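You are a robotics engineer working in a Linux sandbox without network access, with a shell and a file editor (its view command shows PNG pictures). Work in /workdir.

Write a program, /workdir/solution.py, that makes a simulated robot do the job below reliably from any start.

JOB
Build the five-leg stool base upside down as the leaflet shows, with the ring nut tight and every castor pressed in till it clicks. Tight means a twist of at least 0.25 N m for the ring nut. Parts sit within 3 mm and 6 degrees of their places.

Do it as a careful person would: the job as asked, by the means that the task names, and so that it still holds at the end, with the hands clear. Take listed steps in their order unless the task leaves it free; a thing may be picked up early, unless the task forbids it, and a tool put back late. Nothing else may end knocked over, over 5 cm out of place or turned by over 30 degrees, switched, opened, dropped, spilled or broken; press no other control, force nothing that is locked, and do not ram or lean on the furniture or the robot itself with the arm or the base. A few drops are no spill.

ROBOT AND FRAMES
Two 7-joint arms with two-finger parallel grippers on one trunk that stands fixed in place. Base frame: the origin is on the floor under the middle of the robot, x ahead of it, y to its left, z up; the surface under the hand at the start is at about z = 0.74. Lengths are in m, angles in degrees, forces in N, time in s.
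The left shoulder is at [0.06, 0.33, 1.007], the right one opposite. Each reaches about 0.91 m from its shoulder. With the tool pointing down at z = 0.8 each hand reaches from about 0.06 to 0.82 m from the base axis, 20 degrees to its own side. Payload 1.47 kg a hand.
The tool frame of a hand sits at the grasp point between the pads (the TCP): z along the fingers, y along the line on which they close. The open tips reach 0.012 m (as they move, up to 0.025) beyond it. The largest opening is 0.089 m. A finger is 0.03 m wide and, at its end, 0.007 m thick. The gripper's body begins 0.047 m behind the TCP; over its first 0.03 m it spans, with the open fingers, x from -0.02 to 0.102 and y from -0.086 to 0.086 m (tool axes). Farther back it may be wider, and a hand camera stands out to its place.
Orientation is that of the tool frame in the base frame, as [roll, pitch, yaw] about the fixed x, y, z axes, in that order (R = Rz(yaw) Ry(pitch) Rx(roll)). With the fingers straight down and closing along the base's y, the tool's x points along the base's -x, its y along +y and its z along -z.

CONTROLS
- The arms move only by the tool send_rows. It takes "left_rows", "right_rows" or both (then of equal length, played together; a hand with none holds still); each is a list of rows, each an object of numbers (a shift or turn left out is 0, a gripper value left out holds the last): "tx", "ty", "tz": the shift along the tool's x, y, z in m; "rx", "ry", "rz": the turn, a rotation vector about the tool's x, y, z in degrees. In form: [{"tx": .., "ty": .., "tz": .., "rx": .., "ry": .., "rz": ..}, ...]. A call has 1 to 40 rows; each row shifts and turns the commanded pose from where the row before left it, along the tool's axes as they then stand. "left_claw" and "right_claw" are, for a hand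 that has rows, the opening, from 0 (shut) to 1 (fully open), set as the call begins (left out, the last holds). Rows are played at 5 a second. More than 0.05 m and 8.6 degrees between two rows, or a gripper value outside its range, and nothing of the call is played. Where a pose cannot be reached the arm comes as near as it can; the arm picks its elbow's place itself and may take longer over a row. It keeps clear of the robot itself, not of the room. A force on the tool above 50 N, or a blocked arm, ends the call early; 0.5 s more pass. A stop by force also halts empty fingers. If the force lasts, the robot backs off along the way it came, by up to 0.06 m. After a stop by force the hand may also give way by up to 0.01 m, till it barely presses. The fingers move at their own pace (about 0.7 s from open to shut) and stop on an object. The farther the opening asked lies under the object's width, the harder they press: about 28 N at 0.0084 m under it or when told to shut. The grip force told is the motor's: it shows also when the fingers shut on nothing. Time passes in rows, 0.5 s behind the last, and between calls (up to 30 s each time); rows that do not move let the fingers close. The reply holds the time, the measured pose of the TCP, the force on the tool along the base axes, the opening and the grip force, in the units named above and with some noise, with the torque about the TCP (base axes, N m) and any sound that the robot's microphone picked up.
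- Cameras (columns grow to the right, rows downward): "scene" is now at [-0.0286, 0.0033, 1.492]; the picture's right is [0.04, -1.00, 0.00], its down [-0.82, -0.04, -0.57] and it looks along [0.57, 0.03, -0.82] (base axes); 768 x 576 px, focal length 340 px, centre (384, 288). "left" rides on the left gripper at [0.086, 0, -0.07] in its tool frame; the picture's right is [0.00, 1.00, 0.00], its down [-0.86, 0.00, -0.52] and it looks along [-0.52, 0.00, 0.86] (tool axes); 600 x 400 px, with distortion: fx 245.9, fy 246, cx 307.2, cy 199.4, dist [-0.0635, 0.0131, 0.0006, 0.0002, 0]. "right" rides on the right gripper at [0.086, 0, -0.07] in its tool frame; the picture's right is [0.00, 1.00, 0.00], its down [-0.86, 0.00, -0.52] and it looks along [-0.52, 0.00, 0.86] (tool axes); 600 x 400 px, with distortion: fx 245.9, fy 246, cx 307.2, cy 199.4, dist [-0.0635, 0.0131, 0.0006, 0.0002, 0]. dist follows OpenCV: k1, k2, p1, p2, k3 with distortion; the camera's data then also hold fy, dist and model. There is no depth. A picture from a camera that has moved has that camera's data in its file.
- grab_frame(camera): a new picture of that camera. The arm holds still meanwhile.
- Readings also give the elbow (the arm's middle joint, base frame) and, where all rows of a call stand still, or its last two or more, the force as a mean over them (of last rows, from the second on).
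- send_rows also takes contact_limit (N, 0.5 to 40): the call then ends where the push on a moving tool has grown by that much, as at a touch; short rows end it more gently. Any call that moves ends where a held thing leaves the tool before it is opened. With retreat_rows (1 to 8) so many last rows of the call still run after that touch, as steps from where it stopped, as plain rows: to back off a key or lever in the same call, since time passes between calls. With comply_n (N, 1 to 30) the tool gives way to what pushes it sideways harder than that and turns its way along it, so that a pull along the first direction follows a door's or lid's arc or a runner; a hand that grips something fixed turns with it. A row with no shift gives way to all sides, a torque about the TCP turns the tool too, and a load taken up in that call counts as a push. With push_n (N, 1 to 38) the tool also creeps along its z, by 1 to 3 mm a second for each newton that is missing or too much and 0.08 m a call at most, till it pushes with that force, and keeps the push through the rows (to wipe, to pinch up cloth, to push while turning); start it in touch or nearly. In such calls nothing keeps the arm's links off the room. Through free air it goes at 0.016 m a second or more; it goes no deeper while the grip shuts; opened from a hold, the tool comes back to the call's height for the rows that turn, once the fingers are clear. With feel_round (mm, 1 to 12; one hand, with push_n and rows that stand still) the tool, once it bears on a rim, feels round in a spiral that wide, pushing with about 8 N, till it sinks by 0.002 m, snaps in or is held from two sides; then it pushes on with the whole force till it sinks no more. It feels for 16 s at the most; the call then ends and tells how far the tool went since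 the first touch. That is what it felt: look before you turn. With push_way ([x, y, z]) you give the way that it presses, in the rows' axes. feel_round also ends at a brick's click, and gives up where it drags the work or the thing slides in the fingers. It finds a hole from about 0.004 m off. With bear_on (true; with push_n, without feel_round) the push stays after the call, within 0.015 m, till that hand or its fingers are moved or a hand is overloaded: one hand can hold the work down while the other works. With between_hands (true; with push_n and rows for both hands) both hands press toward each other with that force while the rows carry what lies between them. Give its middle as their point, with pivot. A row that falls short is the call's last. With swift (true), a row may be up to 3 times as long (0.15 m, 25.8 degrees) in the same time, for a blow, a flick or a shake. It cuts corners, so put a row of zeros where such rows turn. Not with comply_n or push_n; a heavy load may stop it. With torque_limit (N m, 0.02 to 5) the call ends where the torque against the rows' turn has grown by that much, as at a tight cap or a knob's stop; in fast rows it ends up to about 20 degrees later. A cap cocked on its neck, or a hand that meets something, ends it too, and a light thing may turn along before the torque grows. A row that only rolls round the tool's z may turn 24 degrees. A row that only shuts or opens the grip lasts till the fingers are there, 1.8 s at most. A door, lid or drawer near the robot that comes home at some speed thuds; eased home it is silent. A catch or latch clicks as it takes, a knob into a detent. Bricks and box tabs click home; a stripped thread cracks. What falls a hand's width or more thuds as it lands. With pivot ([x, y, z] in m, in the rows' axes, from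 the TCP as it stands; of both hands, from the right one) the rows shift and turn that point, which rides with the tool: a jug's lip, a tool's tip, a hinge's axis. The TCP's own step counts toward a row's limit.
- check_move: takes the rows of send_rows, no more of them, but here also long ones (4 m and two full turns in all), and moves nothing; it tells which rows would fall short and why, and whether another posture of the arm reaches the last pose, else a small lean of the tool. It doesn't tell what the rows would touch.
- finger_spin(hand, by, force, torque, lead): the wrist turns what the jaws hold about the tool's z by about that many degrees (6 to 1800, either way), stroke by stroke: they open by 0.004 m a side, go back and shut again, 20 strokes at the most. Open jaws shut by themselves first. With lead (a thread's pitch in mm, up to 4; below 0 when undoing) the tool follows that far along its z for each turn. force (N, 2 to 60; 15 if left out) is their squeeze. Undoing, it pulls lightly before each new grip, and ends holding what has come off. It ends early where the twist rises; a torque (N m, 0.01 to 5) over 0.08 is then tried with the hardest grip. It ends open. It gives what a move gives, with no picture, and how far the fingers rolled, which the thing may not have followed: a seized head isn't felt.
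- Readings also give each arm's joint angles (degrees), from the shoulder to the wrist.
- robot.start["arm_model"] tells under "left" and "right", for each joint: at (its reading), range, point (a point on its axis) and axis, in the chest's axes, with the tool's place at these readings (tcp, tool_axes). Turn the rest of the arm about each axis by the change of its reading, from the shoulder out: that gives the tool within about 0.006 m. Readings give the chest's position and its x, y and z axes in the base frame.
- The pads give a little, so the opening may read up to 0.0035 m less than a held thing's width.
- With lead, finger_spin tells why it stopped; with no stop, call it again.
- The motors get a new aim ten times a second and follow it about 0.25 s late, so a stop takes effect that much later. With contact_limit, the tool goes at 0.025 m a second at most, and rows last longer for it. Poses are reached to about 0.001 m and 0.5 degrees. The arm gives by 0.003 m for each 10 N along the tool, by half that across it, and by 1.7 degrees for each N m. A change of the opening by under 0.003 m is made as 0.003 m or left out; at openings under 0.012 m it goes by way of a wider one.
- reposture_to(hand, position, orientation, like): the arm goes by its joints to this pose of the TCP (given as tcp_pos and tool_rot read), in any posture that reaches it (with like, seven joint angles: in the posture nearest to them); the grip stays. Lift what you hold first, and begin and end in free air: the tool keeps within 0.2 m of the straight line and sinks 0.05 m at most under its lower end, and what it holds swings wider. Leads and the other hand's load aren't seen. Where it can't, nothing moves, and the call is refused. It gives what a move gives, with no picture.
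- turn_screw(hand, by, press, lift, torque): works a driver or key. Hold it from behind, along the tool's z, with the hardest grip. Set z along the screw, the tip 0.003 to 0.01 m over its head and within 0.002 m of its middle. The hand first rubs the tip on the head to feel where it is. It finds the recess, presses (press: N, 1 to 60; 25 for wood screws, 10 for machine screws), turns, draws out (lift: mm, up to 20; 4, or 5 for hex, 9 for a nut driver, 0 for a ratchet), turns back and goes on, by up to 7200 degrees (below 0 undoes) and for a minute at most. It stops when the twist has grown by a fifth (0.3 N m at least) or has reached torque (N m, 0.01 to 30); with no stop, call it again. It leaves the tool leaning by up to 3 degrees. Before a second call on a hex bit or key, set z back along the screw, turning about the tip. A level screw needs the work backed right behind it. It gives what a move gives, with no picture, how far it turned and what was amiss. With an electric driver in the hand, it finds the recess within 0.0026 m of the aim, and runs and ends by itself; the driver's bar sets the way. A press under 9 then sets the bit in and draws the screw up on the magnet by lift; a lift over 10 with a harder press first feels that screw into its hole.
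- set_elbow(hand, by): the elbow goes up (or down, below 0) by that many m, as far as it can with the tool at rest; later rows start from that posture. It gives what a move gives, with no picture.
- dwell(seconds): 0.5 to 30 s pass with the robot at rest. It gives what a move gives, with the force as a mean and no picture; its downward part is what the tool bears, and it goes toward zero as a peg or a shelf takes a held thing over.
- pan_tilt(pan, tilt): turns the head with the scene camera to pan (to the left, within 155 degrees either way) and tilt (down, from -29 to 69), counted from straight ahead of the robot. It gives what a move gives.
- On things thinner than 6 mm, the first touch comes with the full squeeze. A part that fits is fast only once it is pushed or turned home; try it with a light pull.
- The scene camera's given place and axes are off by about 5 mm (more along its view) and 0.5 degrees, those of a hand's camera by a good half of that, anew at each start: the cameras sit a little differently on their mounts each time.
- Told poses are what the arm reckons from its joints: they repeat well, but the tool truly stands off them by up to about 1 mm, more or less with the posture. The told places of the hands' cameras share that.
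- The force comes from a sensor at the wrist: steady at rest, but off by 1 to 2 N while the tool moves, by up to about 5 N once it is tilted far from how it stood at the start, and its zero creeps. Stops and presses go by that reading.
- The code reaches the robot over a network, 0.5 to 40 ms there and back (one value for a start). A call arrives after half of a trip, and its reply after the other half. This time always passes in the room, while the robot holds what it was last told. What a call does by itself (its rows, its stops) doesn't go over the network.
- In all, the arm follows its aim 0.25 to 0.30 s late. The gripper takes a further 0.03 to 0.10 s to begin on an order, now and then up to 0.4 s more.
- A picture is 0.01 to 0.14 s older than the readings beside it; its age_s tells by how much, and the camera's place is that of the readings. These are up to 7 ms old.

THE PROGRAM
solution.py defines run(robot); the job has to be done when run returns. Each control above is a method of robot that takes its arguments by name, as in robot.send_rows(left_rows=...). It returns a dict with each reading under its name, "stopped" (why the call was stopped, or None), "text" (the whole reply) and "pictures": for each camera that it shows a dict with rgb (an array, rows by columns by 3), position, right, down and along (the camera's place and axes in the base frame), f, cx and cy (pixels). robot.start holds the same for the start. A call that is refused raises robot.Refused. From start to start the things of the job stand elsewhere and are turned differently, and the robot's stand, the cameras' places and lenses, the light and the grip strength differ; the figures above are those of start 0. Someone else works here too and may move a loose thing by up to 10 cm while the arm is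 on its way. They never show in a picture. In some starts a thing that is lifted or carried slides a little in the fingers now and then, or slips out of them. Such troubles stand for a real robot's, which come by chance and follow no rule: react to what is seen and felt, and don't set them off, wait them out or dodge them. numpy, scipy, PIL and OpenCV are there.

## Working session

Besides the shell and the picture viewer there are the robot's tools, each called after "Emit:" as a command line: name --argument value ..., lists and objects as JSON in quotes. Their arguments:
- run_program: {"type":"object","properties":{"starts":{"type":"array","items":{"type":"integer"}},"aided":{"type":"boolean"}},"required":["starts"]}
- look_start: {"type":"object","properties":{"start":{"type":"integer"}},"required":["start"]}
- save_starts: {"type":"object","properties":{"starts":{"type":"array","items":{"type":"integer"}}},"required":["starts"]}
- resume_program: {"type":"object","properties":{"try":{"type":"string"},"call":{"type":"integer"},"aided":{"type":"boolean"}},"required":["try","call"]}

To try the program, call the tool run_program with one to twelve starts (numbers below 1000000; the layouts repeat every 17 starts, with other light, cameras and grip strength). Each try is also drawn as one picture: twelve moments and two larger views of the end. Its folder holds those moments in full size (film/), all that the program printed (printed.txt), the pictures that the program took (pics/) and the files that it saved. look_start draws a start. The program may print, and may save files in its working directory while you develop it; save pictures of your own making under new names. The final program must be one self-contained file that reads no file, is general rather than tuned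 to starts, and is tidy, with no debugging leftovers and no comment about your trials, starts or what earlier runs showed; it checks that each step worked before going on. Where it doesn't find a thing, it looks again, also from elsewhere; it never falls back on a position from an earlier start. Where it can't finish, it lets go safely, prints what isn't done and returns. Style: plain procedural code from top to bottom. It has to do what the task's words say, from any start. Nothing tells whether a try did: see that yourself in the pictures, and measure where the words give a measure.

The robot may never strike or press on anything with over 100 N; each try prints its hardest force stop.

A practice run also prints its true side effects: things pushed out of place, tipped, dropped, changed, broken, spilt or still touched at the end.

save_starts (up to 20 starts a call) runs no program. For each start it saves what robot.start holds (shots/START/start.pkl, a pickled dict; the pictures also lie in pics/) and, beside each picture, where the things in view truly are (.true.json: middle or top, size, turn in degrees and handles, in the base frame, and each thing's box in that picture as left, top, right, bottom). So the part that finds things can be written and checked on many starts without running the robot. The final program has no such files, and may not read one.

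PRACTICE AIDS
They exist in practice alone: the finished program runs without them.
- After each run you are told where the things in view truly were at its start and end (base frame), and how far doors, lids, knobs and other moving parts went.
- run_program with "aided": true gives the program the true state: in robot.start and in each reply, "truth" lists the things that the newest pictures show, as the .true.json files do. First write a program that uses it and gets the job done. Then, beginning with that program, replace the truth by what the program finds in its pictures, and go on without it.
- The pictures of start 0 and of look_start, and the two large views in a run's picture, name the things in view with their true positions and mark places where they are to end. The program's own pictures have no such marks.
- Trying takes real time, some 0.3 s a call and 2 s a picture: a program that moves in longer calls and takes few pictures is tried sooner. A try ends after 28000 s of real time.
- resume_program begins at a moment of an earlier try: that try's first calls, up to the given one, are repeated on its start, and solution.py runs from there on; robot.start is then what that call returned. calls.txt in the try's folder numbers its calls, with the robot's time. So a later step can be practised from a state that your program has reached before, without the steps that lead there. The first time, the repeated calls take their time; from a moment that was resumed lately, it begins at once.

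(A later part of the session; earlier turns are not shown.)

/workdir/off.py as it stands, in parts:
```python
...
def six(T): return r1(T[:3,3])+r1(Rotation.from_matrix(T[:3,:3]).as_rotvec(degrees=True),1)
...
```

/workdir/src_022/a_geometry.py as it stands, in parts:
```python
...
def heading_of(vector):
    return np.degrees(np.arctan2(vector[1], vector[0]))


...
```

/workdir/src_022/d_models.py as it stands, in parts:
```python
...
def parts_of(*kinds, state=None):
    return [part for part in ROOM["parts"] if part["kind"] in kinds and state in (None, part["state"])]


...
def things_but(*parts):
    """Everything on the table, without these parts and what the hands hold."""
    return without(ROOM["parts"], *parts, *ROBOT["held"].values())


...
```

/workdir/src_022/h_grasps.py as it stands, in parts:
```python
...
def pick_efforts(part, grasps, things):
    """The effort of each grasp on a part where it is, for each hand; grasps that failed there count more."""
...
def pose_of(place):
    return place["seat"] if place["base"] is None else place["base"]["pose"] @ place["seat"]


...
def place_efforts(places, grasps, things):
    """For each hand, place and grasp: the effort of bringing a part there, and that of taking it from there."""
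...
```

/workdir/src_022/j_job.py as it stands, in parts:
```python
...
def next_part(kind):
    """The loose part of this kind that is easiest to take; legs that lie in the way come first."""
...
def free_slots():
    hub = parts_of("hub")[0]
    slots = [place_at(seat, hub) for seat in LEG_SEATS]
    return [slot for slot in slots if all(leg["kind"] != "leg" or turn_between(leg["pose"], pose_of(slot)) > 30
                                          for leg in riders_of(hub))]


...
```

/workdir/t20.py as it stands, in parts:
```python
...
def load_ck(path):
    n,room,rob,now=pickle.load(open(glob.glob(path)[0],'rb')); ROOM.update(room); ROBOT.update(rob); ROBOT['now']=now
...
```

```bash
cd /workdir && grep -h -A12 "grip [a-z]* leg.*fit cost 1.2" runs/02[12]_start*/dev.txt | grep "grip [a-z]* leg.*fit cost 1.2\|line_up\|put " | cut -c1-120; cat > t25.py <<'EOF'
exec(open('t20.py').read().split("if __name__")[0])
for p in sys.argv[1:]:
    load_ck(p)
    leg=next_part('leg'); G=[g for g in GRASPS['leg'] if g['use']=='fit']
    print(p,six(leg['pose']),'hub',six(parts_of('hub')[0]['pose']))
    print(' picks',pick_efforts(leg,G,things_but(leg)).round(1).tolist())
    for s in free_slots(): print(' slot %.0f'%heading_of(pose_of(s)[:3,0]),place_efforts([s],G,things_but(leg))[0][:,0].round(1).tolist())
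EOF
ls runs/022_start79/ck*fit_leg* runs/022_start76/ck*fit_leg*
```

```text
[171 t255]   grip left leg [232.2, 472.7, 752.0] [-0.0, 0.0, 1.0] fit cost 1.2 lean 0 w 34
[182 t273]   line_up hub [507.3, 90.2, 740.3] lean 0 cost 0.0
[182 t267]   grip left leg [738.1, 346.5, 752.1] [-0.0, -0.0, 1.0] fit cost 1.2 lean 15 w 34
[192 t283]   line_up hub [577.7, 23.5, 740.3] lean 15 cost 0.0
[168 t260]   grip left leg [319.5, 391.0, 752.0] [-0.0, -0.0, 1.0] fit cost 1.2 lean 0 w 34
[179 t279]   line_up hub [530.8, 42.1, 740.2] lean 0 cost 0.0
[152 t227]   grip left leg [429.1, 313.2, 740.0] [0.0, -0.0, 1.0] fit cost 1.2 lean 0 w 34
[163 t247]   line_up hub [536.8, 89.5, 740.0] lean 0 cost 0.0
[263 t376]   grip left leg [800.1, 313.9, 751.9] [-0.0, 0.0, 1.0] fit cost 1.2 lean 0 w 34
[274 t394]   line_up hub [593.5, -9.3, 740.0] lean 0 cost 0.0
[212 t320]   grip left leg [735.1, 329.0, 752.0] [-0.0, -0.0, 1.0] fit cost 1.2 lean 15 w 34
[223 t338]   line_up hub [635.5, 16.7, 740.1] lean 15 cost 0.0
[182 t252]   grip left leg [769.7, 336.7, 740.0] [-0.0, -0.0, 1.0] fit cost 1.2 lean 15 w 34
[193 t271]   line_up hub [574.4, 90.9, 740.0] lean 15 cost 0.0
[257 t361]   grip left leg [800.3, 313.9, 752.0] [-0.0, -0.0, 1.0] fit cost 1.2 lean 0 w 34
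[268 t380]   line_up hub [596.5, -20.3, 740.0] lean 0 cost 0.0
[316 t469]   grip left leg [615.8, 260.3, 740.0] [-0.0, -0.0, 1.0] fit cost 1.2 lean 15 w 34
[327 t483]   line_up hub [595.9, -17.4, 740.0] lean 15 cost 0.0
[170 t256]   grip left leg [277.9, 280.4, 752.0] [-0.0, 0.0, 1.0] fit cost 1.2 lean 30 w 34
[181 t276]   line_up hub [490.8, -45.7, 740.1] lean 30 cost 0.0
[179 t265]   grip left leg [257.3, 301.7, 740.0] [0.0, -0.0, 1.0] fit cost 1.2 lean 0 w 34
[190 t283]   line_up hub [506.1, -3.0, 740.0] lean 0 cost 0.0
[237 t381]   grip left leg [425.8, 319.7, 740.0] [-0.0, 0.0, 1.0] fit cost 1.2 lean 0 w 34
[248 t397]   line_up hub [504.7, -6.1, 740.0] lean 0 cost 0.0
runs/022_start76/ck_0168fit_leg.pkl
runs/022_start76/ck_0189fit_leg.pkl
runs/022_start76/ck_0216fit_leg.pkl
runs/022_start76/ck_0236fit_leg.pkl
runs/022_start76/ck_0257fit_leg.pkl
runs/022_start76/ck_0316fit_leg.pkl
runs/022_start79/ck_0085fit_leg.pkl
runs/022_start79/ck_0106fit_leg.pkl
runs/022_start79/ck_0129fit_leg.pkl
runs/022_start79/ck_0152fit_leg.pkl
runs/022_start79/ck_0179fit_leg.pkl
runs/022_start79/ck_0237fit_leg.pkl
runs/022_start79/ck_0335fit_leg.pkl
```

```bash
cd /workdir; wc -l src/*.py; ls
```

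```text
    83 src/a_geometry.py
   177 src/b_arm.py
   114 src/c_shapes.py
   118 src/d_models.py
   225 src/e_sight.py
   345 src/f_finding.py
   223 src/g_motion.py
   248 src/h_grasps.py
   321 src/i_handling.py
   415 src/j_job.py
  2269 total
__pycache__
armov.py
cal.pkl
dev_common.py
diag.py
diag2.py
dims.json
dv.py
e1.py
e2.py
ed.py
exp1.py
exp2.py
exp3.py
exp4.py
exp_common.py
kin0.py
lg.sh
m1.txt
m2.txt
mock.py
mont.py
off.py
ortho0.py
pics
runs
shapes_dev.py
shots
solution.py
src
src_020
src_021
src_022
src_old
st1.py
start0
t1.py
t10.py
t11.py
t12.py
t13.py
t14.py
t15.py
t16.py
t17.py
t18.py
t19.py
t2.py
t20.py
t21.py
t22.py
t23.py
t24.py
t25.py
t3.py
t4.py
t5.py
t6.py
t7.py
t8.py
t9.py
t_ortho.py
t_room.py
t_shape.py
v
```

```bash
cd /workdir; cat src/a_geometry.py src/b_arm.py src/c_shapes.py
```

```text
import heapq

import cv2
import numpy as np
from scipy import ndimage, optimize
from scipy.spatial.transform import Rotation

HANDS = ("left", "right")
X, Y, Z = np.eye(3)

# What the program knows: the robot's last readings and what it has seen of the room.
ROBOT = {"link": None, "now": None, "arm": {}, "mount": {}, "rest": {}, "held": {}, "heard": ""}
ROOM = {"table": 0.74, "front": None, "wall": None, "leaflet": None, "parts": []}


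class Failed(Exception):
    """A step did not work."""


def require(condition, trouble):
    if not condition:
        raise Failed(trouble)


# ---------------------------------------------------------------- poses

def pose(rotation=None, place=(0, 0, 0)):
    result = np.eye(4)
    if rotation is not None:
        result[:3, :3] = rotation
    result[:3, 3] = place
    return result


def shift(x=0.0, y=0.0, z=0.0):
    return pose(None, (x, y, z))


def turn(axis, degrees):
    return pose(Rotation.from_rotvec(np.radians(degrees) * np.asarray(axis, float)).as_matrix())


def nudge(six):
    """The pose for a shift and a rotation vector (m, rad), or a stack of poses for a stack of them."""
    six = np.asarray(six, float)
    result = np.tile(np.eye(4), (*six.shape[:-1], 1, 1))
    result[..., :3, :3], result[..., :3, 3] = Rotation.from_rotvec(six[..., 3:]).as_matrix(), six[..., :3]
    return result


def inverse(frame):
    return np.linalg.inv(frame)


def apply(frame, points):
    """Points carried by one pose or by a stack of poses."""
    return points @ np.swapaxes(frame[..., :3, :3], -1, -2) + frame[..., None, :3, 3]


def unit(vectors):
    return vectors / np.maximum(np.linalg.norm(vectors, axis=-1, keepdims=True), 1e-12)


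def length(vectors):
    return np.linalg.norm(vectors, axis=-1)


def angle_between(a, b):
    return np.degrees(np.arccos(np.clip(np.sum(unit(a) * unit(b), -1), -1, 1)))


def turn_between(a, b):
    """Degrees between the orientations of two poses."""
    return np.degrees(Rotation.from_matrix(a[:3, :3].T @ b[:3, :3]).magnitude())


def heading_of(vector):
    return np.degrees(np.arctan2(vector[1], vector[0]))


def downward(place, heading, pitch=0.0, roll=0.0):
    """A tool pose: fingers down, camera toward heading, then pitched and rolled."""
    return shift(*place) @ turn(Z, heading) @ turn(X, 180) @ turn(Y, pitch) @ turn(X, roll)
# ---------------------------------------------------------------- the arms

FULL_OPENING = 0.0889


def command(name, **arguments):
    """Call the robot and keep its readings and what it heard."""
    reply = getattr(ROBOT["link"], name)(**arguments)
    ROBOT["heard"] += "".join(line for line in reply["text"].splitlines() if line.startswith("heard"))
    if "left_tcp_pos" in reply:
        ROBOT["now"] = reply
    return reply


def reading(hand, name):
    return np.array(ROBOT["now"][hand + "_" + name], float)


def tool(hand):
    rotation = Rotation.from_euler("xyz", reading(hand, "tool_rot"), degrees=True)
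    return pose(rotation.as_matrix(), reading(hand, "tcp_pos"))


def joints(hand):
    return np.radians(reading(hand, "joint angles"))


def opening(hand):
    return float(reading(hand, "gripper_width"))


def other(hand):
    return HANDS[hand == "left"]


def shoulder(hand):
    return ROBOT["arm"][hand]["point"][0]


def learn_arms(start):
    chest = pose(np.array(start["chest axes"]).T, start["chest position"])
    for hand in HANDS:
        model = start["arm_model"][hand]
        axes = Rotation.from_matrix(np.array(model["tool_axes"]).T).as_matrix()
        ROBOT["arm"][hand] = {
            "at": np.radians(model["at"]),
            "range": np.radians(model["range"]),
            "point": apply(chest, np.array(model["point"])),
            "axis": unit(np.array(model["axis"]) @ chest[:3, :3].T),
            "tool": chest @ pose(axes, model["tcp"]),
            "side": 1 if hand == "right" else -1,
        }


def forward(hand, postures):
    """Tool poses, joint points and joint axes for a stack of postures."""
    arm = ROBOT["arm"][hand]
    chain = np.tile(np.eye(4), (len(postures), 1, 1))
    points, axes = [], []
    for j, (point, axis) in enumerate(zip(arm["point"], arm["axis"])):
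        points.append(chain[:, :3, :3] @ point + chain[:, :3, 3])
        axes.append(chain[:, :3, :3] @ axis)
        angle = (postures[:, j] - arm["at"][j])[:, None, None]
        cross = np.cross(np.eye(3), axis)
        step = np.tile(np.eye(4), (len(postures), 1, 1))
        step[:, :3, :3] += np.sin(angle) * cross + (1 - np.cos(angle)) * (cross @ cross)
        step[:, :3, 3] = point - step[:, :3, :3] @ point
        chain = chain @ step
    return chain @ arm["tool"], np.stack(points, 1), np.stack(axes, 1)


def settle_joints(hand, targets, postures):
    """Bring postures to the target tool poses with the third joint kept as it is; tells which got there."""
    postures, live = postures.copy(), np.arange(len(postures))
    for _ in range(16):
        tools, points, axes = forward(hand, postures[live])
        miss = Rotation.from_matrix(targets[live, :3, :3] @ tools[:, :3, :3].transpose(0, 2, 1))
        error = np.hstack([targets[live, :3, 3] - tools[:, :3, 3], 0.3 * miss.as_rotvec()])
        rates = np.concatenate([np.cross(axes, tools[:, None, :3, 3] - points), 0.3 * axes], 2)
        rates[:, 2] = 0
        normal = rates.transpose(0, 2, 1) @ rates + 1e-4 * np.eye(6)
        step = (rates @ np.linalg.solve(normal, error[..., None]))[..., 0]
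        postures[live] += step / np.maximum(1, np.abs(step).max(1, keepdims=True) / 0.5)
        postures[:, 3] = np.clip(postures[:, 3], 0.4, np.pi)
        live = live[length(error) > 1e-3]
        if len(live) == 0:
            break
    postures[:, ::2] = (postures[:, ::2] + np.pi) % (2 * np.pi) - np.pi
    return postures, ~np.isin(np.arange(len(postures)), live)


def arm_balls(hand, postures):
    """Balls that cover the arm from the shoulder to the hand: centres and radii."""
    tools, points, axes = forward(hand, postures)
    axes = axes * ROBOT["arm"][hand]["side"]
    root, elbow, wrist = points[:, 0], points[:, 3], points[:, 4]
    tcp, out, along = tools[:, :3, 3], tools[:, :3, 0], tools[:, :3, 2]
    balls = [
        (root + 0.075 * axes[:, 1], 0.06),
        (root + 0.06 * axes[:, 1] + 0.1 * axes[:, 2], 0.06),
        (root + 0.19 * axes[:, 2], 0.055),
        (elbow, 0.06),
        (elbow - 0.075 * axes[:, 3], 0.055),
        (wrist - 0.25 * axes[:, 4] - 0.05 * axes[:, 3], 0.055),
        (wrist - 0.17 * axes[:, 4], 0.05),
        (wrist - 0.08 * axes[:, 4] - 0.015 * axes[:, 5], 0.055),
        (wrist - 0.02 * axes[:, 5], 0.055),
        (wrist + 0.02 * axes[:, 5], 0.05),
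        (tcp - 0.255 * along, 0.05),
        (tcp - 0.19 * along, 0.048),
        (tcp - 0.125 * along, 0.052),
        (tcp - 0.07 * along + 0.08 * out, 0.03),
    ]
    return np.stack([ball[0] for ball in balls], 1), np.array([ball[1] for ball in balls])


def room_gap(points):
    """Distance of points from the table, the walls and the leaflet."""
    x, y, z = np.moveaxis(points, -1, 0)
    behind, aside, _ = np.moveaxis(apply(inverse(ROOM["leaflet"]), points), -1, 0)
    leaflet = np.maximum.reduce([-behind, np.abs(aside) - 0.215, z - ROOM["table"] - 0.28])
    return np.minimum.reduce([z - ROOM["table"], y - ROOM["wall"], ROOM["front"] + 0.72 - x, leaflet])


def arm_gap(hand, postures, beside=None):
    """Least distance of the arm from the room and, given its posture, from the other arm."""
    centres, radii = arm_balls(hand, postures)
    gap = (room_gap(centres) - radii).min(1)
    if beside is not None:
        others, sizes = arm_balls(other(hand), beside[None])
        between = length(centres[:, :, None] - others) - radii[:, None] - sizes
        gap = np.minimum(gap, between.min((1, 2)) - 0.01)
    return gap


def strain(hand, postures, beside=None):
    """How awkward postures are: near a joint's end, stretched, folded or close to the room."""
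    low, high = ROBOT["arm"][hand]["range"].T
    spare = np.degrees(np.minimum(postures - low, high - postures)).min(1)
    angles = np.degrees(postures)
    gap = arm_gap(hand, postures, beside)
    cost = (np.maximum(0, 35 - spare) / 20) ** 2
    cost += (np.maximum(0, 55 - angles[:, 3]) / 20) ** 2
    cost += (np.maximum(0, 25 - np.abs(angles[:, 5])) / 25) ** 2
    cost += (np.maximum(0, 0.06 - gap) / 0.03) ** 2
    cost += (angles[:, 2] / 70) ** 2 + (angles[:, 4] / 150) ** 2
    return np.where((spare > 9) & (gap > 0.015) & (angles[:, 3] > 33), cost, np.inf)


def postures_for(hand, targets, beside=None, near=None, then=None):
    """The easiest posture for each target tool pose, and its strain (inf: out of reach).

    With then, each posture must also lead on smoothly to that tool pose.
    """
    side = ROBOT["arm"][hand]["side"]
    wrists = targets[:, :3, 3] - 0.247 * targets[:, :3, 2] - shoulder(hand)
    best, least = np.zeros((len(targets), 7)), np.full(len(targets), np.inf)
    for seeds in ([(0, 0)], [(0, 85), (0, -85), (35, 0), (-35, 0), (70, 0), (-70, 0)]):
        which = np.repeat(np.flatnonzero((least > 0.6) & (length(wrists) < 0.76)), len(seeds))
        if len(which) == 0:
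            break
        postures = np.resize(np.radians([[0, 10, swing, 90, roll, 70, 0] for swing, roll in seeds]), (len(which), 7))
        postures[:, 0] = side * np.arctan2(wrists[which, 1], wrists[which, 0]) - 0.7 * postures[:, 2]
        rest = forward(hand, postures)[0][:, :3, :3].transpose(0, 2, 1) @ targets[which, :3, :3]
        postures[:, 6] = side * np.arctan2(rest[:, 1, 0] - rest[:, 0, 1], rest[:, 0, 0] + rest[:, 1, 1])
        postures, reached = settle_joints(hand, targets[which], postures)
        cost = np.where(reached, strain(hand, postures, beside), np.inf)
        if then is not None:
            onward, reached = settle_joints(hand, then[which], postures)
            reached &= np.abs(onward - postures).max(1) < 0.8
            cost = np.where(reached, np.maximum(cost, strain(hand, onward, beside)), np.inf)
        if near is not None:
            cost += np.abs(postures - near).max(1) / 5
        for k in np.argsort(cost)[::-1]:
            if cost[k] < least[which[k]]:
                best[which[k]], least[which[k]] = postures[k], cost[k]
    return best, least
# ---------------------------------------------------------------- solid models (sizes in mm)

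def drum(paint, radius, low, high, bore=0.0, top=None, arc=(0, 360), at=np.eye(4)):
    """A round piece about z, tapering to the radius top; a piece without paint is a cut."""
    top = radius if top is None else top

    def holds(p):
        rho = np.hypot(p[..., 0], p[..., 1])
        outer = radius + (top - radius) * (p[..., 2] - low) / (high - low)
        inside = (p[..., 2] > low) & (p[..., 2] < high) & (rho < outer) & (rho >= bore)
        if arc[1] - arc[0] < 360:
            inside &= (np.degrees(np.arctan2(p[..., 1], p[..., 0])) - arc[0]) % 360 < arc[1] - arc[0]
        return inside

    def rim(r, z, degrees):
        angle = np.radians(degrees)
        return np.stack([r * np.cos(angle), r * np.sin(angle), z + 0 * angle], -1)

    curves = []
    for r, z in ((radius, low), (top, high), (bore, low), (bore, high)):
        if r > 0:
            count = int((arc[1] - arc[0]) / 360 * (16 + 2.2 * r)) + 1
            degrees = arc[0] + (arc[1] - arc[0]) * (np.arange(count) + 0.5) / count
            curves.append((rim(r, z, degrees), rim(1, 0, degrees + 90)))
    if arc[1] - arc[0] < 360:
        curves += [line(rim(r, low, end), rim(r, high, end)) for r in (radius, bore) for end in arc]
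    return {"paint": paint, "at": at, "holds": holds, "curves": curves, "side": (radius, top, low, high)}


def brick(paint, start, end, half, low, high, half_end=None, high_end=None, at=np.eye(4)):
    """A block along x that may narrow and slope toward its end."""
    half_end = half if half_end is None else half_end
    high_end = high if high_end is None else high_end

    def holds(p):
        share = (p[..., 0] - start) / (end - start)
        return ((share > 0) & (share < 1) & (np.abs(p[..., 1]) < half + (half_end - half) * share)
                & (p[..., 2] > low) & (p[..., 2] < high + (high_end - high) * share))

    faces = [np.array([[x, -y, low], [x, y, low], [x, y, z], [x, -y, z]], float)
             for x, y, z in ((start, half, high), (end, half_end, high_end))]
    curves = [line(faces[0][k], faces[1][k]) for k in range(4)]
    curves += [line(face[k], face[k - 1]) for face in faces for k in range(4)]
    return {"paint": paint, "at": at, "holds": holds, "curves": curves, "side": None}


def line(a, b):
    count = int(np.sqrt(length(b - a)) * 1.3 + 0.37) + 1
    share = (np.arange(count)[:, None] + 0.7) / (count + 0.4)
    return a + (b - a) * share, np.tile(unit(b - a), (count, 1))


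def paint_at(pieces, points):
    """For each point the index of the piece that it lies in, or -1."""
    result = np.full(points.shape[:-1], -1, np.int8)
    for index, piece in enumerate(pieces):
        local = (points - piece["at"][:3, 3].astype(points.dtype)) @ piece["at"][:3, :3].astype(points.dtype)
        result[piece["holds"](local)] = index if piece["paint"] else -1
    return result


def build(pieces, cell=1):
    """A model in metres: its sharp edges, round sides, distance field and surface points."""
    points = np.vstack([apply(p["at"], curve[0]) for p in pieces for curve in p["curves"]])
    tangents = np.vstack([curve[1] @ p["at"][:3, :3].T for p in pieces for curve in p["curves"]])
    across = unit(np.cross(tangents, [0.21, 0.37, 0.9]))
    angle = np.radians(np.arange(0, 360, 15))[:, None, None]
    around = np.cos(angle) * across + np.sin(angle) * np.cross(tangents, across)
    free = paint_at(pieces, points + 0.25 * around) < 0
    sharp = (free.mean(0) > 0.57) & (free.mean(0) < 0.92)
    outward = unit((around * free[..., None]).sum(0))

    corner = np.floor(points.min(0)) - 3.5 * cell
    cells = np.indices(np.ceil((points.max(0) - corner) / cell + 4).astype(int), np.float32)
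    index = paint_at(pieces, np.moveaxis(cells, 0, -1) * cell + corner.astype(np.float32))
    solid = index >= 0
    field = np.where(solid, 0.5 - ndimage.distance_transform_edt(solid),
                     ndimage.distance_transform_edt(~solid) - 0.5).astype(np.float32)
    skin = np.random.default_rng(0).permutation(np.argwhere(field == -0.5))
    skin = skin[np.sort(np.unique(skin // 4, axis=0, return_index=True)[1])]
    smooth = ndimage.gaussian_filter(field, 1.2)
    normals = unit(np.stack([np.gradient(smooth, axis=k)[tuple(skin.T)] for k in range(3)], 1))
    return {
        "edges": points[sharp] / 1000, "tangents": tangents[sharp], "outward": outward[sharp],
        "sides": [(p["at"], *p["side"]) for p in pieces if p["side"] and p["paint"]],
        "cell": cell / 1000, "corner": corner / 1000, "field": field * (cell / 1000),
        "middle": (np.argwhere(solid).mean(0) * cell + corner) / 1000,
        "skin": ((skin + 0.5 * normals) * cell + corner) / 1000, "normals": normals,
        "paints": np.array([piece["paint"] or "" for piece in pieces])[index[tuple(skin.T)]],
    }


def distance_to(model, points):
    """Signed distance of points (in the model's frame) from its surface."""
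    cells = (points - model["corner"]) / model["cell"]
    inner = np.clip(cells, 0, np.array(model["field"].shape) - 1)
    near = model["field"][tuple(np.moveaxis(np.rint(inner).astype(int), -1, 0))]
    return near + length(cells - inner) * model["cell"]


def outline(model, eye):
    """All edges of a model and the horizons of its round sides as seen from eye."""
    points, tangents, outward = [model["edges"]], [model["tangents"]], [model["outward"]]
    for at, radius, top, low, high in model["sides"]:
        local = (eye * 1000 - at[:3, 3]) @ at[:3, :3]
        level = radius + (top - radius) * (local[2] - low) / (high - low)
        swing = np.arccos(np.clip(level / max(np.hypot(local[0], local[1]), 1e-6), -1, 1))
        for angle in np.arctan2(local[1], local[0]) + np.array([swing, -swing]):
            ray = np.array([np.cos(angle), np.sin(angle), 0])
            along, direction = line(radius * ray + low * Z, top * ray + high * Z)
            points.append(apply(at, along) / 1000)
            tangents.append(direction @ at[:3, :3].T)
            outward.append(np.tile(at[:3, :3] @ ray, (len(along), 1)))
    return np.vstack(points), np.vstack(tangents), np.vstack(outward)
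```

```bash
cd /workdir; cat src/d_models.py src/e_sight.py
```

```text
def hub_pieces():
    pieces = [drum("metal", 62, 0, 46), drum("metal", 19.4, 46, 73.8, 13.85),
              drum("metal", 19.4, 73.8, 75.7, 13.85, top=17.2)]
    for k in range(5):
        at = turn(Z, 72 * k)
        pieces += [brick(None, 34.15, 46.4, 13.15, 7.8, 46, at=at), brick(None, 45, 63, 7.27, 7.8, 46, at=at),
                   brick(None, 60, 61.57, 7.27, 7.8, 46, at=at)]
    return pieces


def leg_pieces():
    return [brick("black", 0, 10.6, 12.43, 9, 45.8), brick("black", 9.6, 29.8, 6.5, 7.8, 45.8),
            brick("black", 28.8, 194, 17.9, 0, 45.3, 12.95, 25.3),
            drum("black", 14.95, 0, 39.8, at=shift(202.4)), drum(None, 8.33, 8, 39.8, at=shift(202.4))]


def castor_pieces():
    axle = shift(19.2, 0, 59) @ turn(X, 90)
    pieces = [drum("steel", 3.5, 0, 2.6, top=5.48), drum("steel", 5.48, 2.6, 27.6),
              drum("black", 10.6, 26.45, 52), drum(None, 26, -23.45, 23.45, at=axle),
              drum("black", 28.65, -23.45, 23.45, 26, arc=(170.2, 311.5), at=axle),
              drum("black", 20, -6, 6, at=axle)]
    for at in (axle, axle @ turn(X, 180)):
        pieces += [drum("tyre", 23.9, 4.85, 14, top=25, at=at), drum("tyre", 25, 14, 23.1, top=23.9, at=at),
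                   drum("black", 18.9, 22.1, 23.9, at=at)]
    return pieces


def tray_pieces():
    pieces = [brick("wood", -210.4, 210.4, 130.3, 0, 12), brick("wood", -196.4, 168.8, 14.2, 11, 40, at=shift(0, -88)),
              drum("wood", 15.6, 11, 18.3, at=shift(-80, 69))]
    for k in range(5):
        pieces += [drum(None, 5.7, 12, 40, at=shift(84 * k - 182, -88)),
                   drum("wood", 4.2, 11, 22.6, at=shift(84 * k - 168, -17.6))]
    return pieces


MODELS = {
    "hub": build(hub_pieces()),
    "leg": build(leg_pieces()),
    "plate": build([drum("brass", 57.5, 0, 4.1, 19.85), drum("brass", 26, 3, 16, 19.85)]),
    "nut": build([drum("orange", 27.7, 0, 18, 19.6)]),
    "insert": build([drum("white", 7.9, 0, 26.4, 5.8), drum("white", 11.6, 25.4, 31.1, 5.8)]),
    "castor": build(castor_pieces()),
    "tray": build(tray_pieces(), 2),
    "board": build([brick("wood", -210, 210, 125, 0, 12)], 2),
    "leaflet": build([brick("white", 0, 4, 210, 0, 320)], 2),
}

BOARDS = ("tray", "board")
WHEEL = shift(0.0192, 0, 0.059)
RACK_HOLES = np.array([[0.084 * k - 0.182, -0.088, 0.015] for k in range(5)])
LEG_SEATS = [turn(Z, 72 * k) @ shift(0.035) for k in range(5)]
SOCKET = shift(0.2024)
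INSERT_SEAT, CASTOR_SEAT = SOCKET @ shift(z=0.0155), SOCKET @ shift(z=0.0237)


# ---------------------------------------------------------------- the things on the table

def parts_of(*kinds, state=None):
    return [part for part in ROOM["parts"] if part["kind"] in kinds and state in (None, part["state"])]


def loose_parts():
    return parts_of("leg", "plate", "nut", "insert", "castor", state="loose")


def without(things, *parts):
    return [thing for thing in things if not any(thing is part for part in parts)]


def things_but(*parts):
    """Everything on the table, without these parts and what the hands hold."""
    return without(ROOM["parts"], *parts, *ROBOT["held"].values())


def middle_of(part):
    return apply(part["pose"], MODELS[part["kind"]]["middle"][None])[0]


def gap_to(things, points, most=0.04):
    """Distance of points from these things, up to most."""
    gap = np.full(points.shape[:-1], most)
    low = points[..., 2] < ROOM["table"] + 0.14 + most
    spots, nearest = points[low], gap[low]
    for thing in things:
        model = MODELS[thing["kind"]]
        body = apply(thing["pose"], model["skin"][::5])
        near = ((spots > body.min(0) - most - 0.005) & (spots < body.max(0) + most + 0.005)).all(1)
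        nearest[near] = np.minimum(nearest[near], distance_to(model, apply(inverse(thing["pose"]), spots[near])))
    gap[low] = nearest
    return gap


def floor_under(points):
    """The height of the table or the board under each point."""
    flat = points * [1, 1, 0] + (ROOM["table"] + 0.006) * Z
    return ROOM["table"] + 0.012 * (gap_to(parts_of(*BOARDS), flat, 0.002) < 0)


def grounded(kind, frames):
    """Poses lowered or raised till the thing touches the table or a board."""
    skin = apply(frames, MODELS[kind]["skin"][:600])
    result = frames.copy()
    result[..., 2, 3] += np.max(floor_under(skin) - skin[..., 2], -1)
    return result


def riders_of(part):
    """The parts that are fitted to this one."""
    return [thing for thing in ROOM["parts"] if thing["state"] == "built" and thing["base"] is part]


def move(part, frame):
    """Note a part's new pose, and that of everything fitted to it."""
    for rider in riders_of(part):
        move(rider, frame @ inverse(part["pose"]) @ rider["pose"])
    part["pose"] = frame
# ---------------------------------------------------------------- pictures

PIXEL_SHIFT = np.array([-0.5, 0.55])
CLOSE_UP = (12, 6, 3, 2.5)


def tip_reach(width):
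    """How far the fingertips stand beyond the TCP at this opening."""
    return np.sqrt(0.055 ** 2 - (0.0355 - (FULL_OPENING - width) / 2) ** 2) - 0.030


def hand_boxes(width):
    """Boxes (middles and half sizes, tool frame) that cover the fingers, the body and the camera."""
    half, tip = width / 2, tip_reach(width)
    spans = []
    for side in (1, -1):
        for x, inner, outer, back, front in ((0.015, half, half + 0.007, tip - 0.022, tip),
                                             (0.015, half, half + 0.012, tip - 0.047, tip - 0.022),
                                             (0.016, half, half + 0.04, tip - 0.075, tip - 0.047),
                                             (0.018, 0.02, 0.055 + half / 2, -0.1, tip - 0.075)):
            spans.append([(-x, x), sorted((side * inner, side * outer)), (back, front)])
    spans.append([(-0.022, 0.022), (-0.03, 0.03), (-0.09, -0.047)])
    spans.append([(-0.04, 0.04), (-0.05, 0.05), (-0.17, -0.077)])
    spans.append([(0.062, 0.104), (-0.02, 0.02), (-0.11, -0.047)])
    spans = np.array(spans)
    return spans.mean(2), (spans[..., 1] - spans[..., 0]) / 2


def camera_of(view):
    """The camera's true pose: the told one, put right by what was learnt of its mount."""
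    return view["told"] @ ROBOT["mount"][view["camera"]]


def make_view(camera, picture):
    axes = np.array([picture["right"], picture["down"], picture["along"]]).T
    told = pose(Rotation.from_matrix(axes).as_matrix(), picture["position"])
    smooth = cv2.GaussianBlur(picture["rgb"].astype(np.float32), (0, 0), 0.7)
    slopes = [np.rint(cv2.Sobel(smooth, cv2.CV_32F, dx, 1 - dx, scale=2)).astype(np.int16) for dx in (1, 0)]
    return {
        "camera": camera, "told": told, "rgb": picture["rgb"], "slopes": slopes,
        "grain": float(np.median(np.abs(slopes[0]))) / 16 + 0.25,
        "focus": np.array([picture["f"], picture.get("fy", picture["f"])]),
        "centre": np.array([picture["cx"], picture["cy"]]) + PIXEL_SHIFT,
        "lens": picture.get("dist", np.zeros(5)),
        "hands": {hand: (tool(hand), opening(hand), joints(hand)) for hand in HANDS},
        "load": [{"kind": part["kind"], "pose": tool(hand) @ part["in_hand"]}
                 for hand, part in ROBOT["held"].items() if hand == camera],
    }


def pixels(view, points):
    """Where points, given in the camera's frame, show in its picture."""
    depth = np.maximum(points[..., 2], 1e-3)
    x, y = np.clip(points[..., 0] / depth, -2, 2), np.clip(points[..., 1] / depth, -2, 2)
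    k1, k2, p1, p2, k3 = view["lens"]
    r2 = x * x + y * y
    gain = 1 + r2 * (k1 + r2 * (k2 + r2 * k3))
    bent = np.stack([x * gain + 2 * p1 * x * y + p2 * (r2 + 2 * x * x),
                     y * gain + p1 * (r2 + 2 * y * y) + 2 * p2 * x * y], -1)
    return bent * view["focus"] + view["centre"]


def in_picture(view, spots, margin=3):
    rows, columns = view["rgb"].shape[:2]
    return ((spots > margin) & (spots < np.array([columns, rows]) - 1 - margin)).all(-1)


def sample(image, spots):
    """The image's values at a two-dimensional array of pixel places."""
    return cv2.remap(image, spots.astype(np.float32), None, cv2.INTER_LINEAR, borderMode=cv2.BORDER_REPLICATE)


def behind_hands(view, points, margin=0.0015):
    """Which points (base frame) are hidden from the camera by a hand or an arm."""
    eye = camera_of(view)[:3, 3]
    hidden = np.zeros(len(points), bool)
    for hand, (frame, width, posture) in view["hands"].items():
        middles, halves = hand_boxes(width)
        if hand == view["camera"]:
            middles, halves = middles[:-1], halves[:-1]
        else:
            centres, radii = arm_balls(hand, posture[None])
            rays = points - eye
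            share = np.clip((centres[0] - eye) @ rays.T / (rays * rays).sum(1), 0, 1)
            hidden |= (length(eye + share[..., None] * rays - centres[0][:, None]) < radii[:, None] + 0.01).any(0)
        start = apply(inverse(frame), eye[None])
        rays = apply(inverse(frame), points) - start + 1e-9
        ends = [(middles[:, None] + side * (halves[:, None] + margin) - start) / rays for side in (1, -1)]
        enter, leave = np.minimum(*ends).max(2), np.maximum(*ends).min(2)
        hidden |= ((enter < leave) & (enter < 1) & (leave > 0)).any(0)
    return hidden


RAY_STEPS = np.concatenate([np.arange(0.001, 0.012, 0.0012), np.geomspace(0.013, 0.16, 26)])[:, None, None]


def behind_parts(eye, points, parts):
    """Which points (base frame) are hidden from eye by these parts."""
    hidden = np.zeros(len(points), bool)
    if len(points):
        trail = points + RAY_STEPS * unit(eye - points)
        low, high = trail.min((0, 1)), trail.max((0, 1))
        for part in parts:
            model = MODELS[part["kind"]]
            skin = apply(part["pose"], model["skin"][:80])
            if (skin.max(0) > low - 0.01).all() and (skin.min(0) < high + 0.01).all():
                hidden |= (distance_to(model, apply(inverse(part["pose"]), trail)) < 0).any(0)
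    return hidden


def seen_edges(view, kind, seen_at, others):
    """The visible edge points (part's frame) of a part that stands at seen_at in the camera's frame."""
    camera = camera_of(view)
    model, frame = MODELS[kind], camera @ seen_at
    points, tangents, outward = outline(model, inverse(seen_at)[:3, 3])
    local = apply(seen_at, points)
    keep = in_picture(view, pixels(view, local)) & (local[:, 2] > 0.03)
    keep &= np.abs(np.sum(unit(local) * (tangents @ seen_at[:3, :3].T), 1)) < 0.94
    keep &= distance_to(model, points) < 1.2 * model["cell"]
    lifted = apply(frame, points + 0.9 * model["cell"] * outward)
    keep[keep] = ~behind_hands(view, apply(frame, points[keep]))
    keep[keep] = ~behind_parts(camera[:3, 3], lifted[keep], [{"kind": kind, "pose": frame}, *view["load"], *others])
    return points[keep], tangents[keep]


def find_edges(view, spots, normals, reach):
    """Along each normal: where the picture has edges (pixels from the spot) and how clear they are."""
    step = 0.5 if reach < 6 else 1.0
    offsets = np.arange(-reach - step, reach + 1.5 * step, step)
    sideways = normals[:, ::-1] * [1, -1]
    trail = spots[:, None] + offsets[:, None] * normals[:, None]
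    dx, dy = (sum(sample(slope, trail + aside * sideways[:, None]) for aside in (-1.3, 0, 1.3)) / 48
              for slope in view["slopes"])
    across = length(dx * normals[:, None, None, 0] + dy * normals[:, None, None, 1]) / np.sqrt(3)
    along = length(dx * sideways[:, None, None, 0] + dy * sideways[:, None, None, 1]) / np.sqrt(3)
    before, here, after = across[:, :-2], across[:, 1:-1], across[:, 2:]
    peak = (here > before) & (here >= after)
    places = offsets[1:-1] + step * 0.5 * (after - before) / np.maximum(2 * here - before - after, 1e-6) * peak
    clear = np.maximum(0, here - 1.2 * along[:, 1:-1] - 1.3 * view["grain"])
    return places, peak * clear / (clear + 2.5)


def align(sightings, place, spread, reaches):
    """Fit models' edges to pictures.

    A sighting is (view, kind, parts that may hide it); place(values) gives, for each sighting, the
    part's pose in the camera's frame; spread is how far each value is expected to be from zero.
    Returns the values and, for each sighting, how many edge points are borne out and how many should show.
    """
    values = np.zeros(len(spread))
    for reach in reaches:
        poses = place(values)
        trials = np.array([place(values + 1e-5 * change) for change in np.eye(len(values))])
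        rates, places, clear, owners = [], [], [], []
        for k, (view, kind, others) in enumerate(sightings):
            points, tangents = seen_edges(view, kind, poses[k], others)
            if len(points) == 0:
                continue
            spots = pixels(view, apply(poses[k], points))
            normals = unit(pixels(view, apply(poses[k], points + 1e-4 * tangents)) - spots)[:, ::-1] * [1, -1]
            rates.append(((pixels(view, apply(trials[:, k], points)) - spots) * normals).sum(2).T / 1e-5)
            found = find_edges(view, spots, normals, reach)
            places.append(found[0])
            clear.append(found[1])
            owners += [k] * len(points)
        if not rates:
            return values, np.zeros(len(sightings)), np.zeros(len(sightings))
        rates, places, clear = np.vstack(rates) * spread, np.vstack(places), np.vstack(clear)
        change = np.zeros(len(values))
        for blur in np.geomspace(reach / 2, max(0.6, reach / 8), 10):
            pull = clear * np.exp(-0.5 * ((places - (rates @ change)[:, None]) / blur) ** 2)
            total = pull.sum(1)
            weight = total / (total + 0.2)
            goal = (pull * places).sum(1) / (total + 1e-9)
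            weighted = rates.T * weight / 2.0
            change = np.linalg.solve(weighted @ rates + np.eye(len(values)), weighted @ goal - values / spread)
        values = values + change * spread
    return values, np.bincount(owners, weight, len(sightings)), np.bincount(owners, None, len(sightings))


def in_si(spread):
    """Shifts in mm and turns in degrees, as metres and radians."""
    return np.array(spread) * ([0.001] * 3 + [np.pi / 180] * 3)


def refit(part, views, spread, reaches=(8, 4, 2.5), others=(), axes=None, riders=()):
    """A part's pose fitted to pictures, with the share of its edge points that they bear out.

    The spread is in mm and degrees, along axes or else the base's. Riders are parts that move along,
    each with the play that it has in its own frame; they are fitted too.
    """
    group, middle = [part] + [rider for rider, _ in riders], pose(axes, middle_of(part))
    cameras = np.array([inverse(camera_of(view)) for view in views]).reshape(-1, 1, 4, 4)
    members = inverse(middle) @ np.array([member["pose"] for member in group])

    def poses_at(values):
        plays = nudge(np.vstack([np.zeros(6), values[6:].reshape(-1, 6)]))
        return middle @ nudge(values[:6]) @ members @ plays

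    sightings = [(view, member["kind"], without([*group, *others], member)) for view in views for member in group]
    spreads = in_si([spread] + [play for _, play in riders]).ravel()
    values, *counts = align(sightings, lambda values: (cameras @ poses_at(values)).reshape(-1, 4, 4), spreads, reaches)
    borne, due = np.reshape(counts, (2, -1, len(group))).sum(1)
    fits = [{"kind": member["kind"], "pose": frame, "share": good / max(count, 50), "proof": good - 0.3 * count}
            for member, frame, good, count in zip(group, poses_at(values), borne, due)]
    return {**fits[0], "riders": fits[1:]}


def calibrate(views, hub):
    """Learn how a camera sits on its mount from its pictures of the hub; False where they don't agree."""
    camera, points = views[0]["camera"], MODELS["hub"]["skin"][:60]
    fits = [refit(hub, [view], (5, 5, 5, 1, 1, 3), CLOSE_UP) for view in views]
    seen = [pixels(view, apply(inverse(camera_of(view)) @ fit["pose"], points)) for view, fit in zip(views, fits)]
    spread = in_si([(3, 3, 3, 0.35, 0.35, 0.35), (3, 3, 0.3, 0.02, 0.02, 2)]).ravel()

    def misses(values):
        mount, slide = nudge(values.reshape(2, 6))
        spots = [pixels(view, apply(inverse(view["told"] @ mount) @ hub["pose"] @ slide, points)) for view in views]
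        return np.append(np.subtract(spots, seen) / 2, values / spread)

    result = optimize.least_squares(misses, np.zeros(12), x_scale=spread)
    if min(fit["share"] for fit in fits) < 0.3 or result.fun[:-12].std() > 0.5:
        return False
    ROBOT["mount"][camera] = nudge(result.x[:6])
    return True
```

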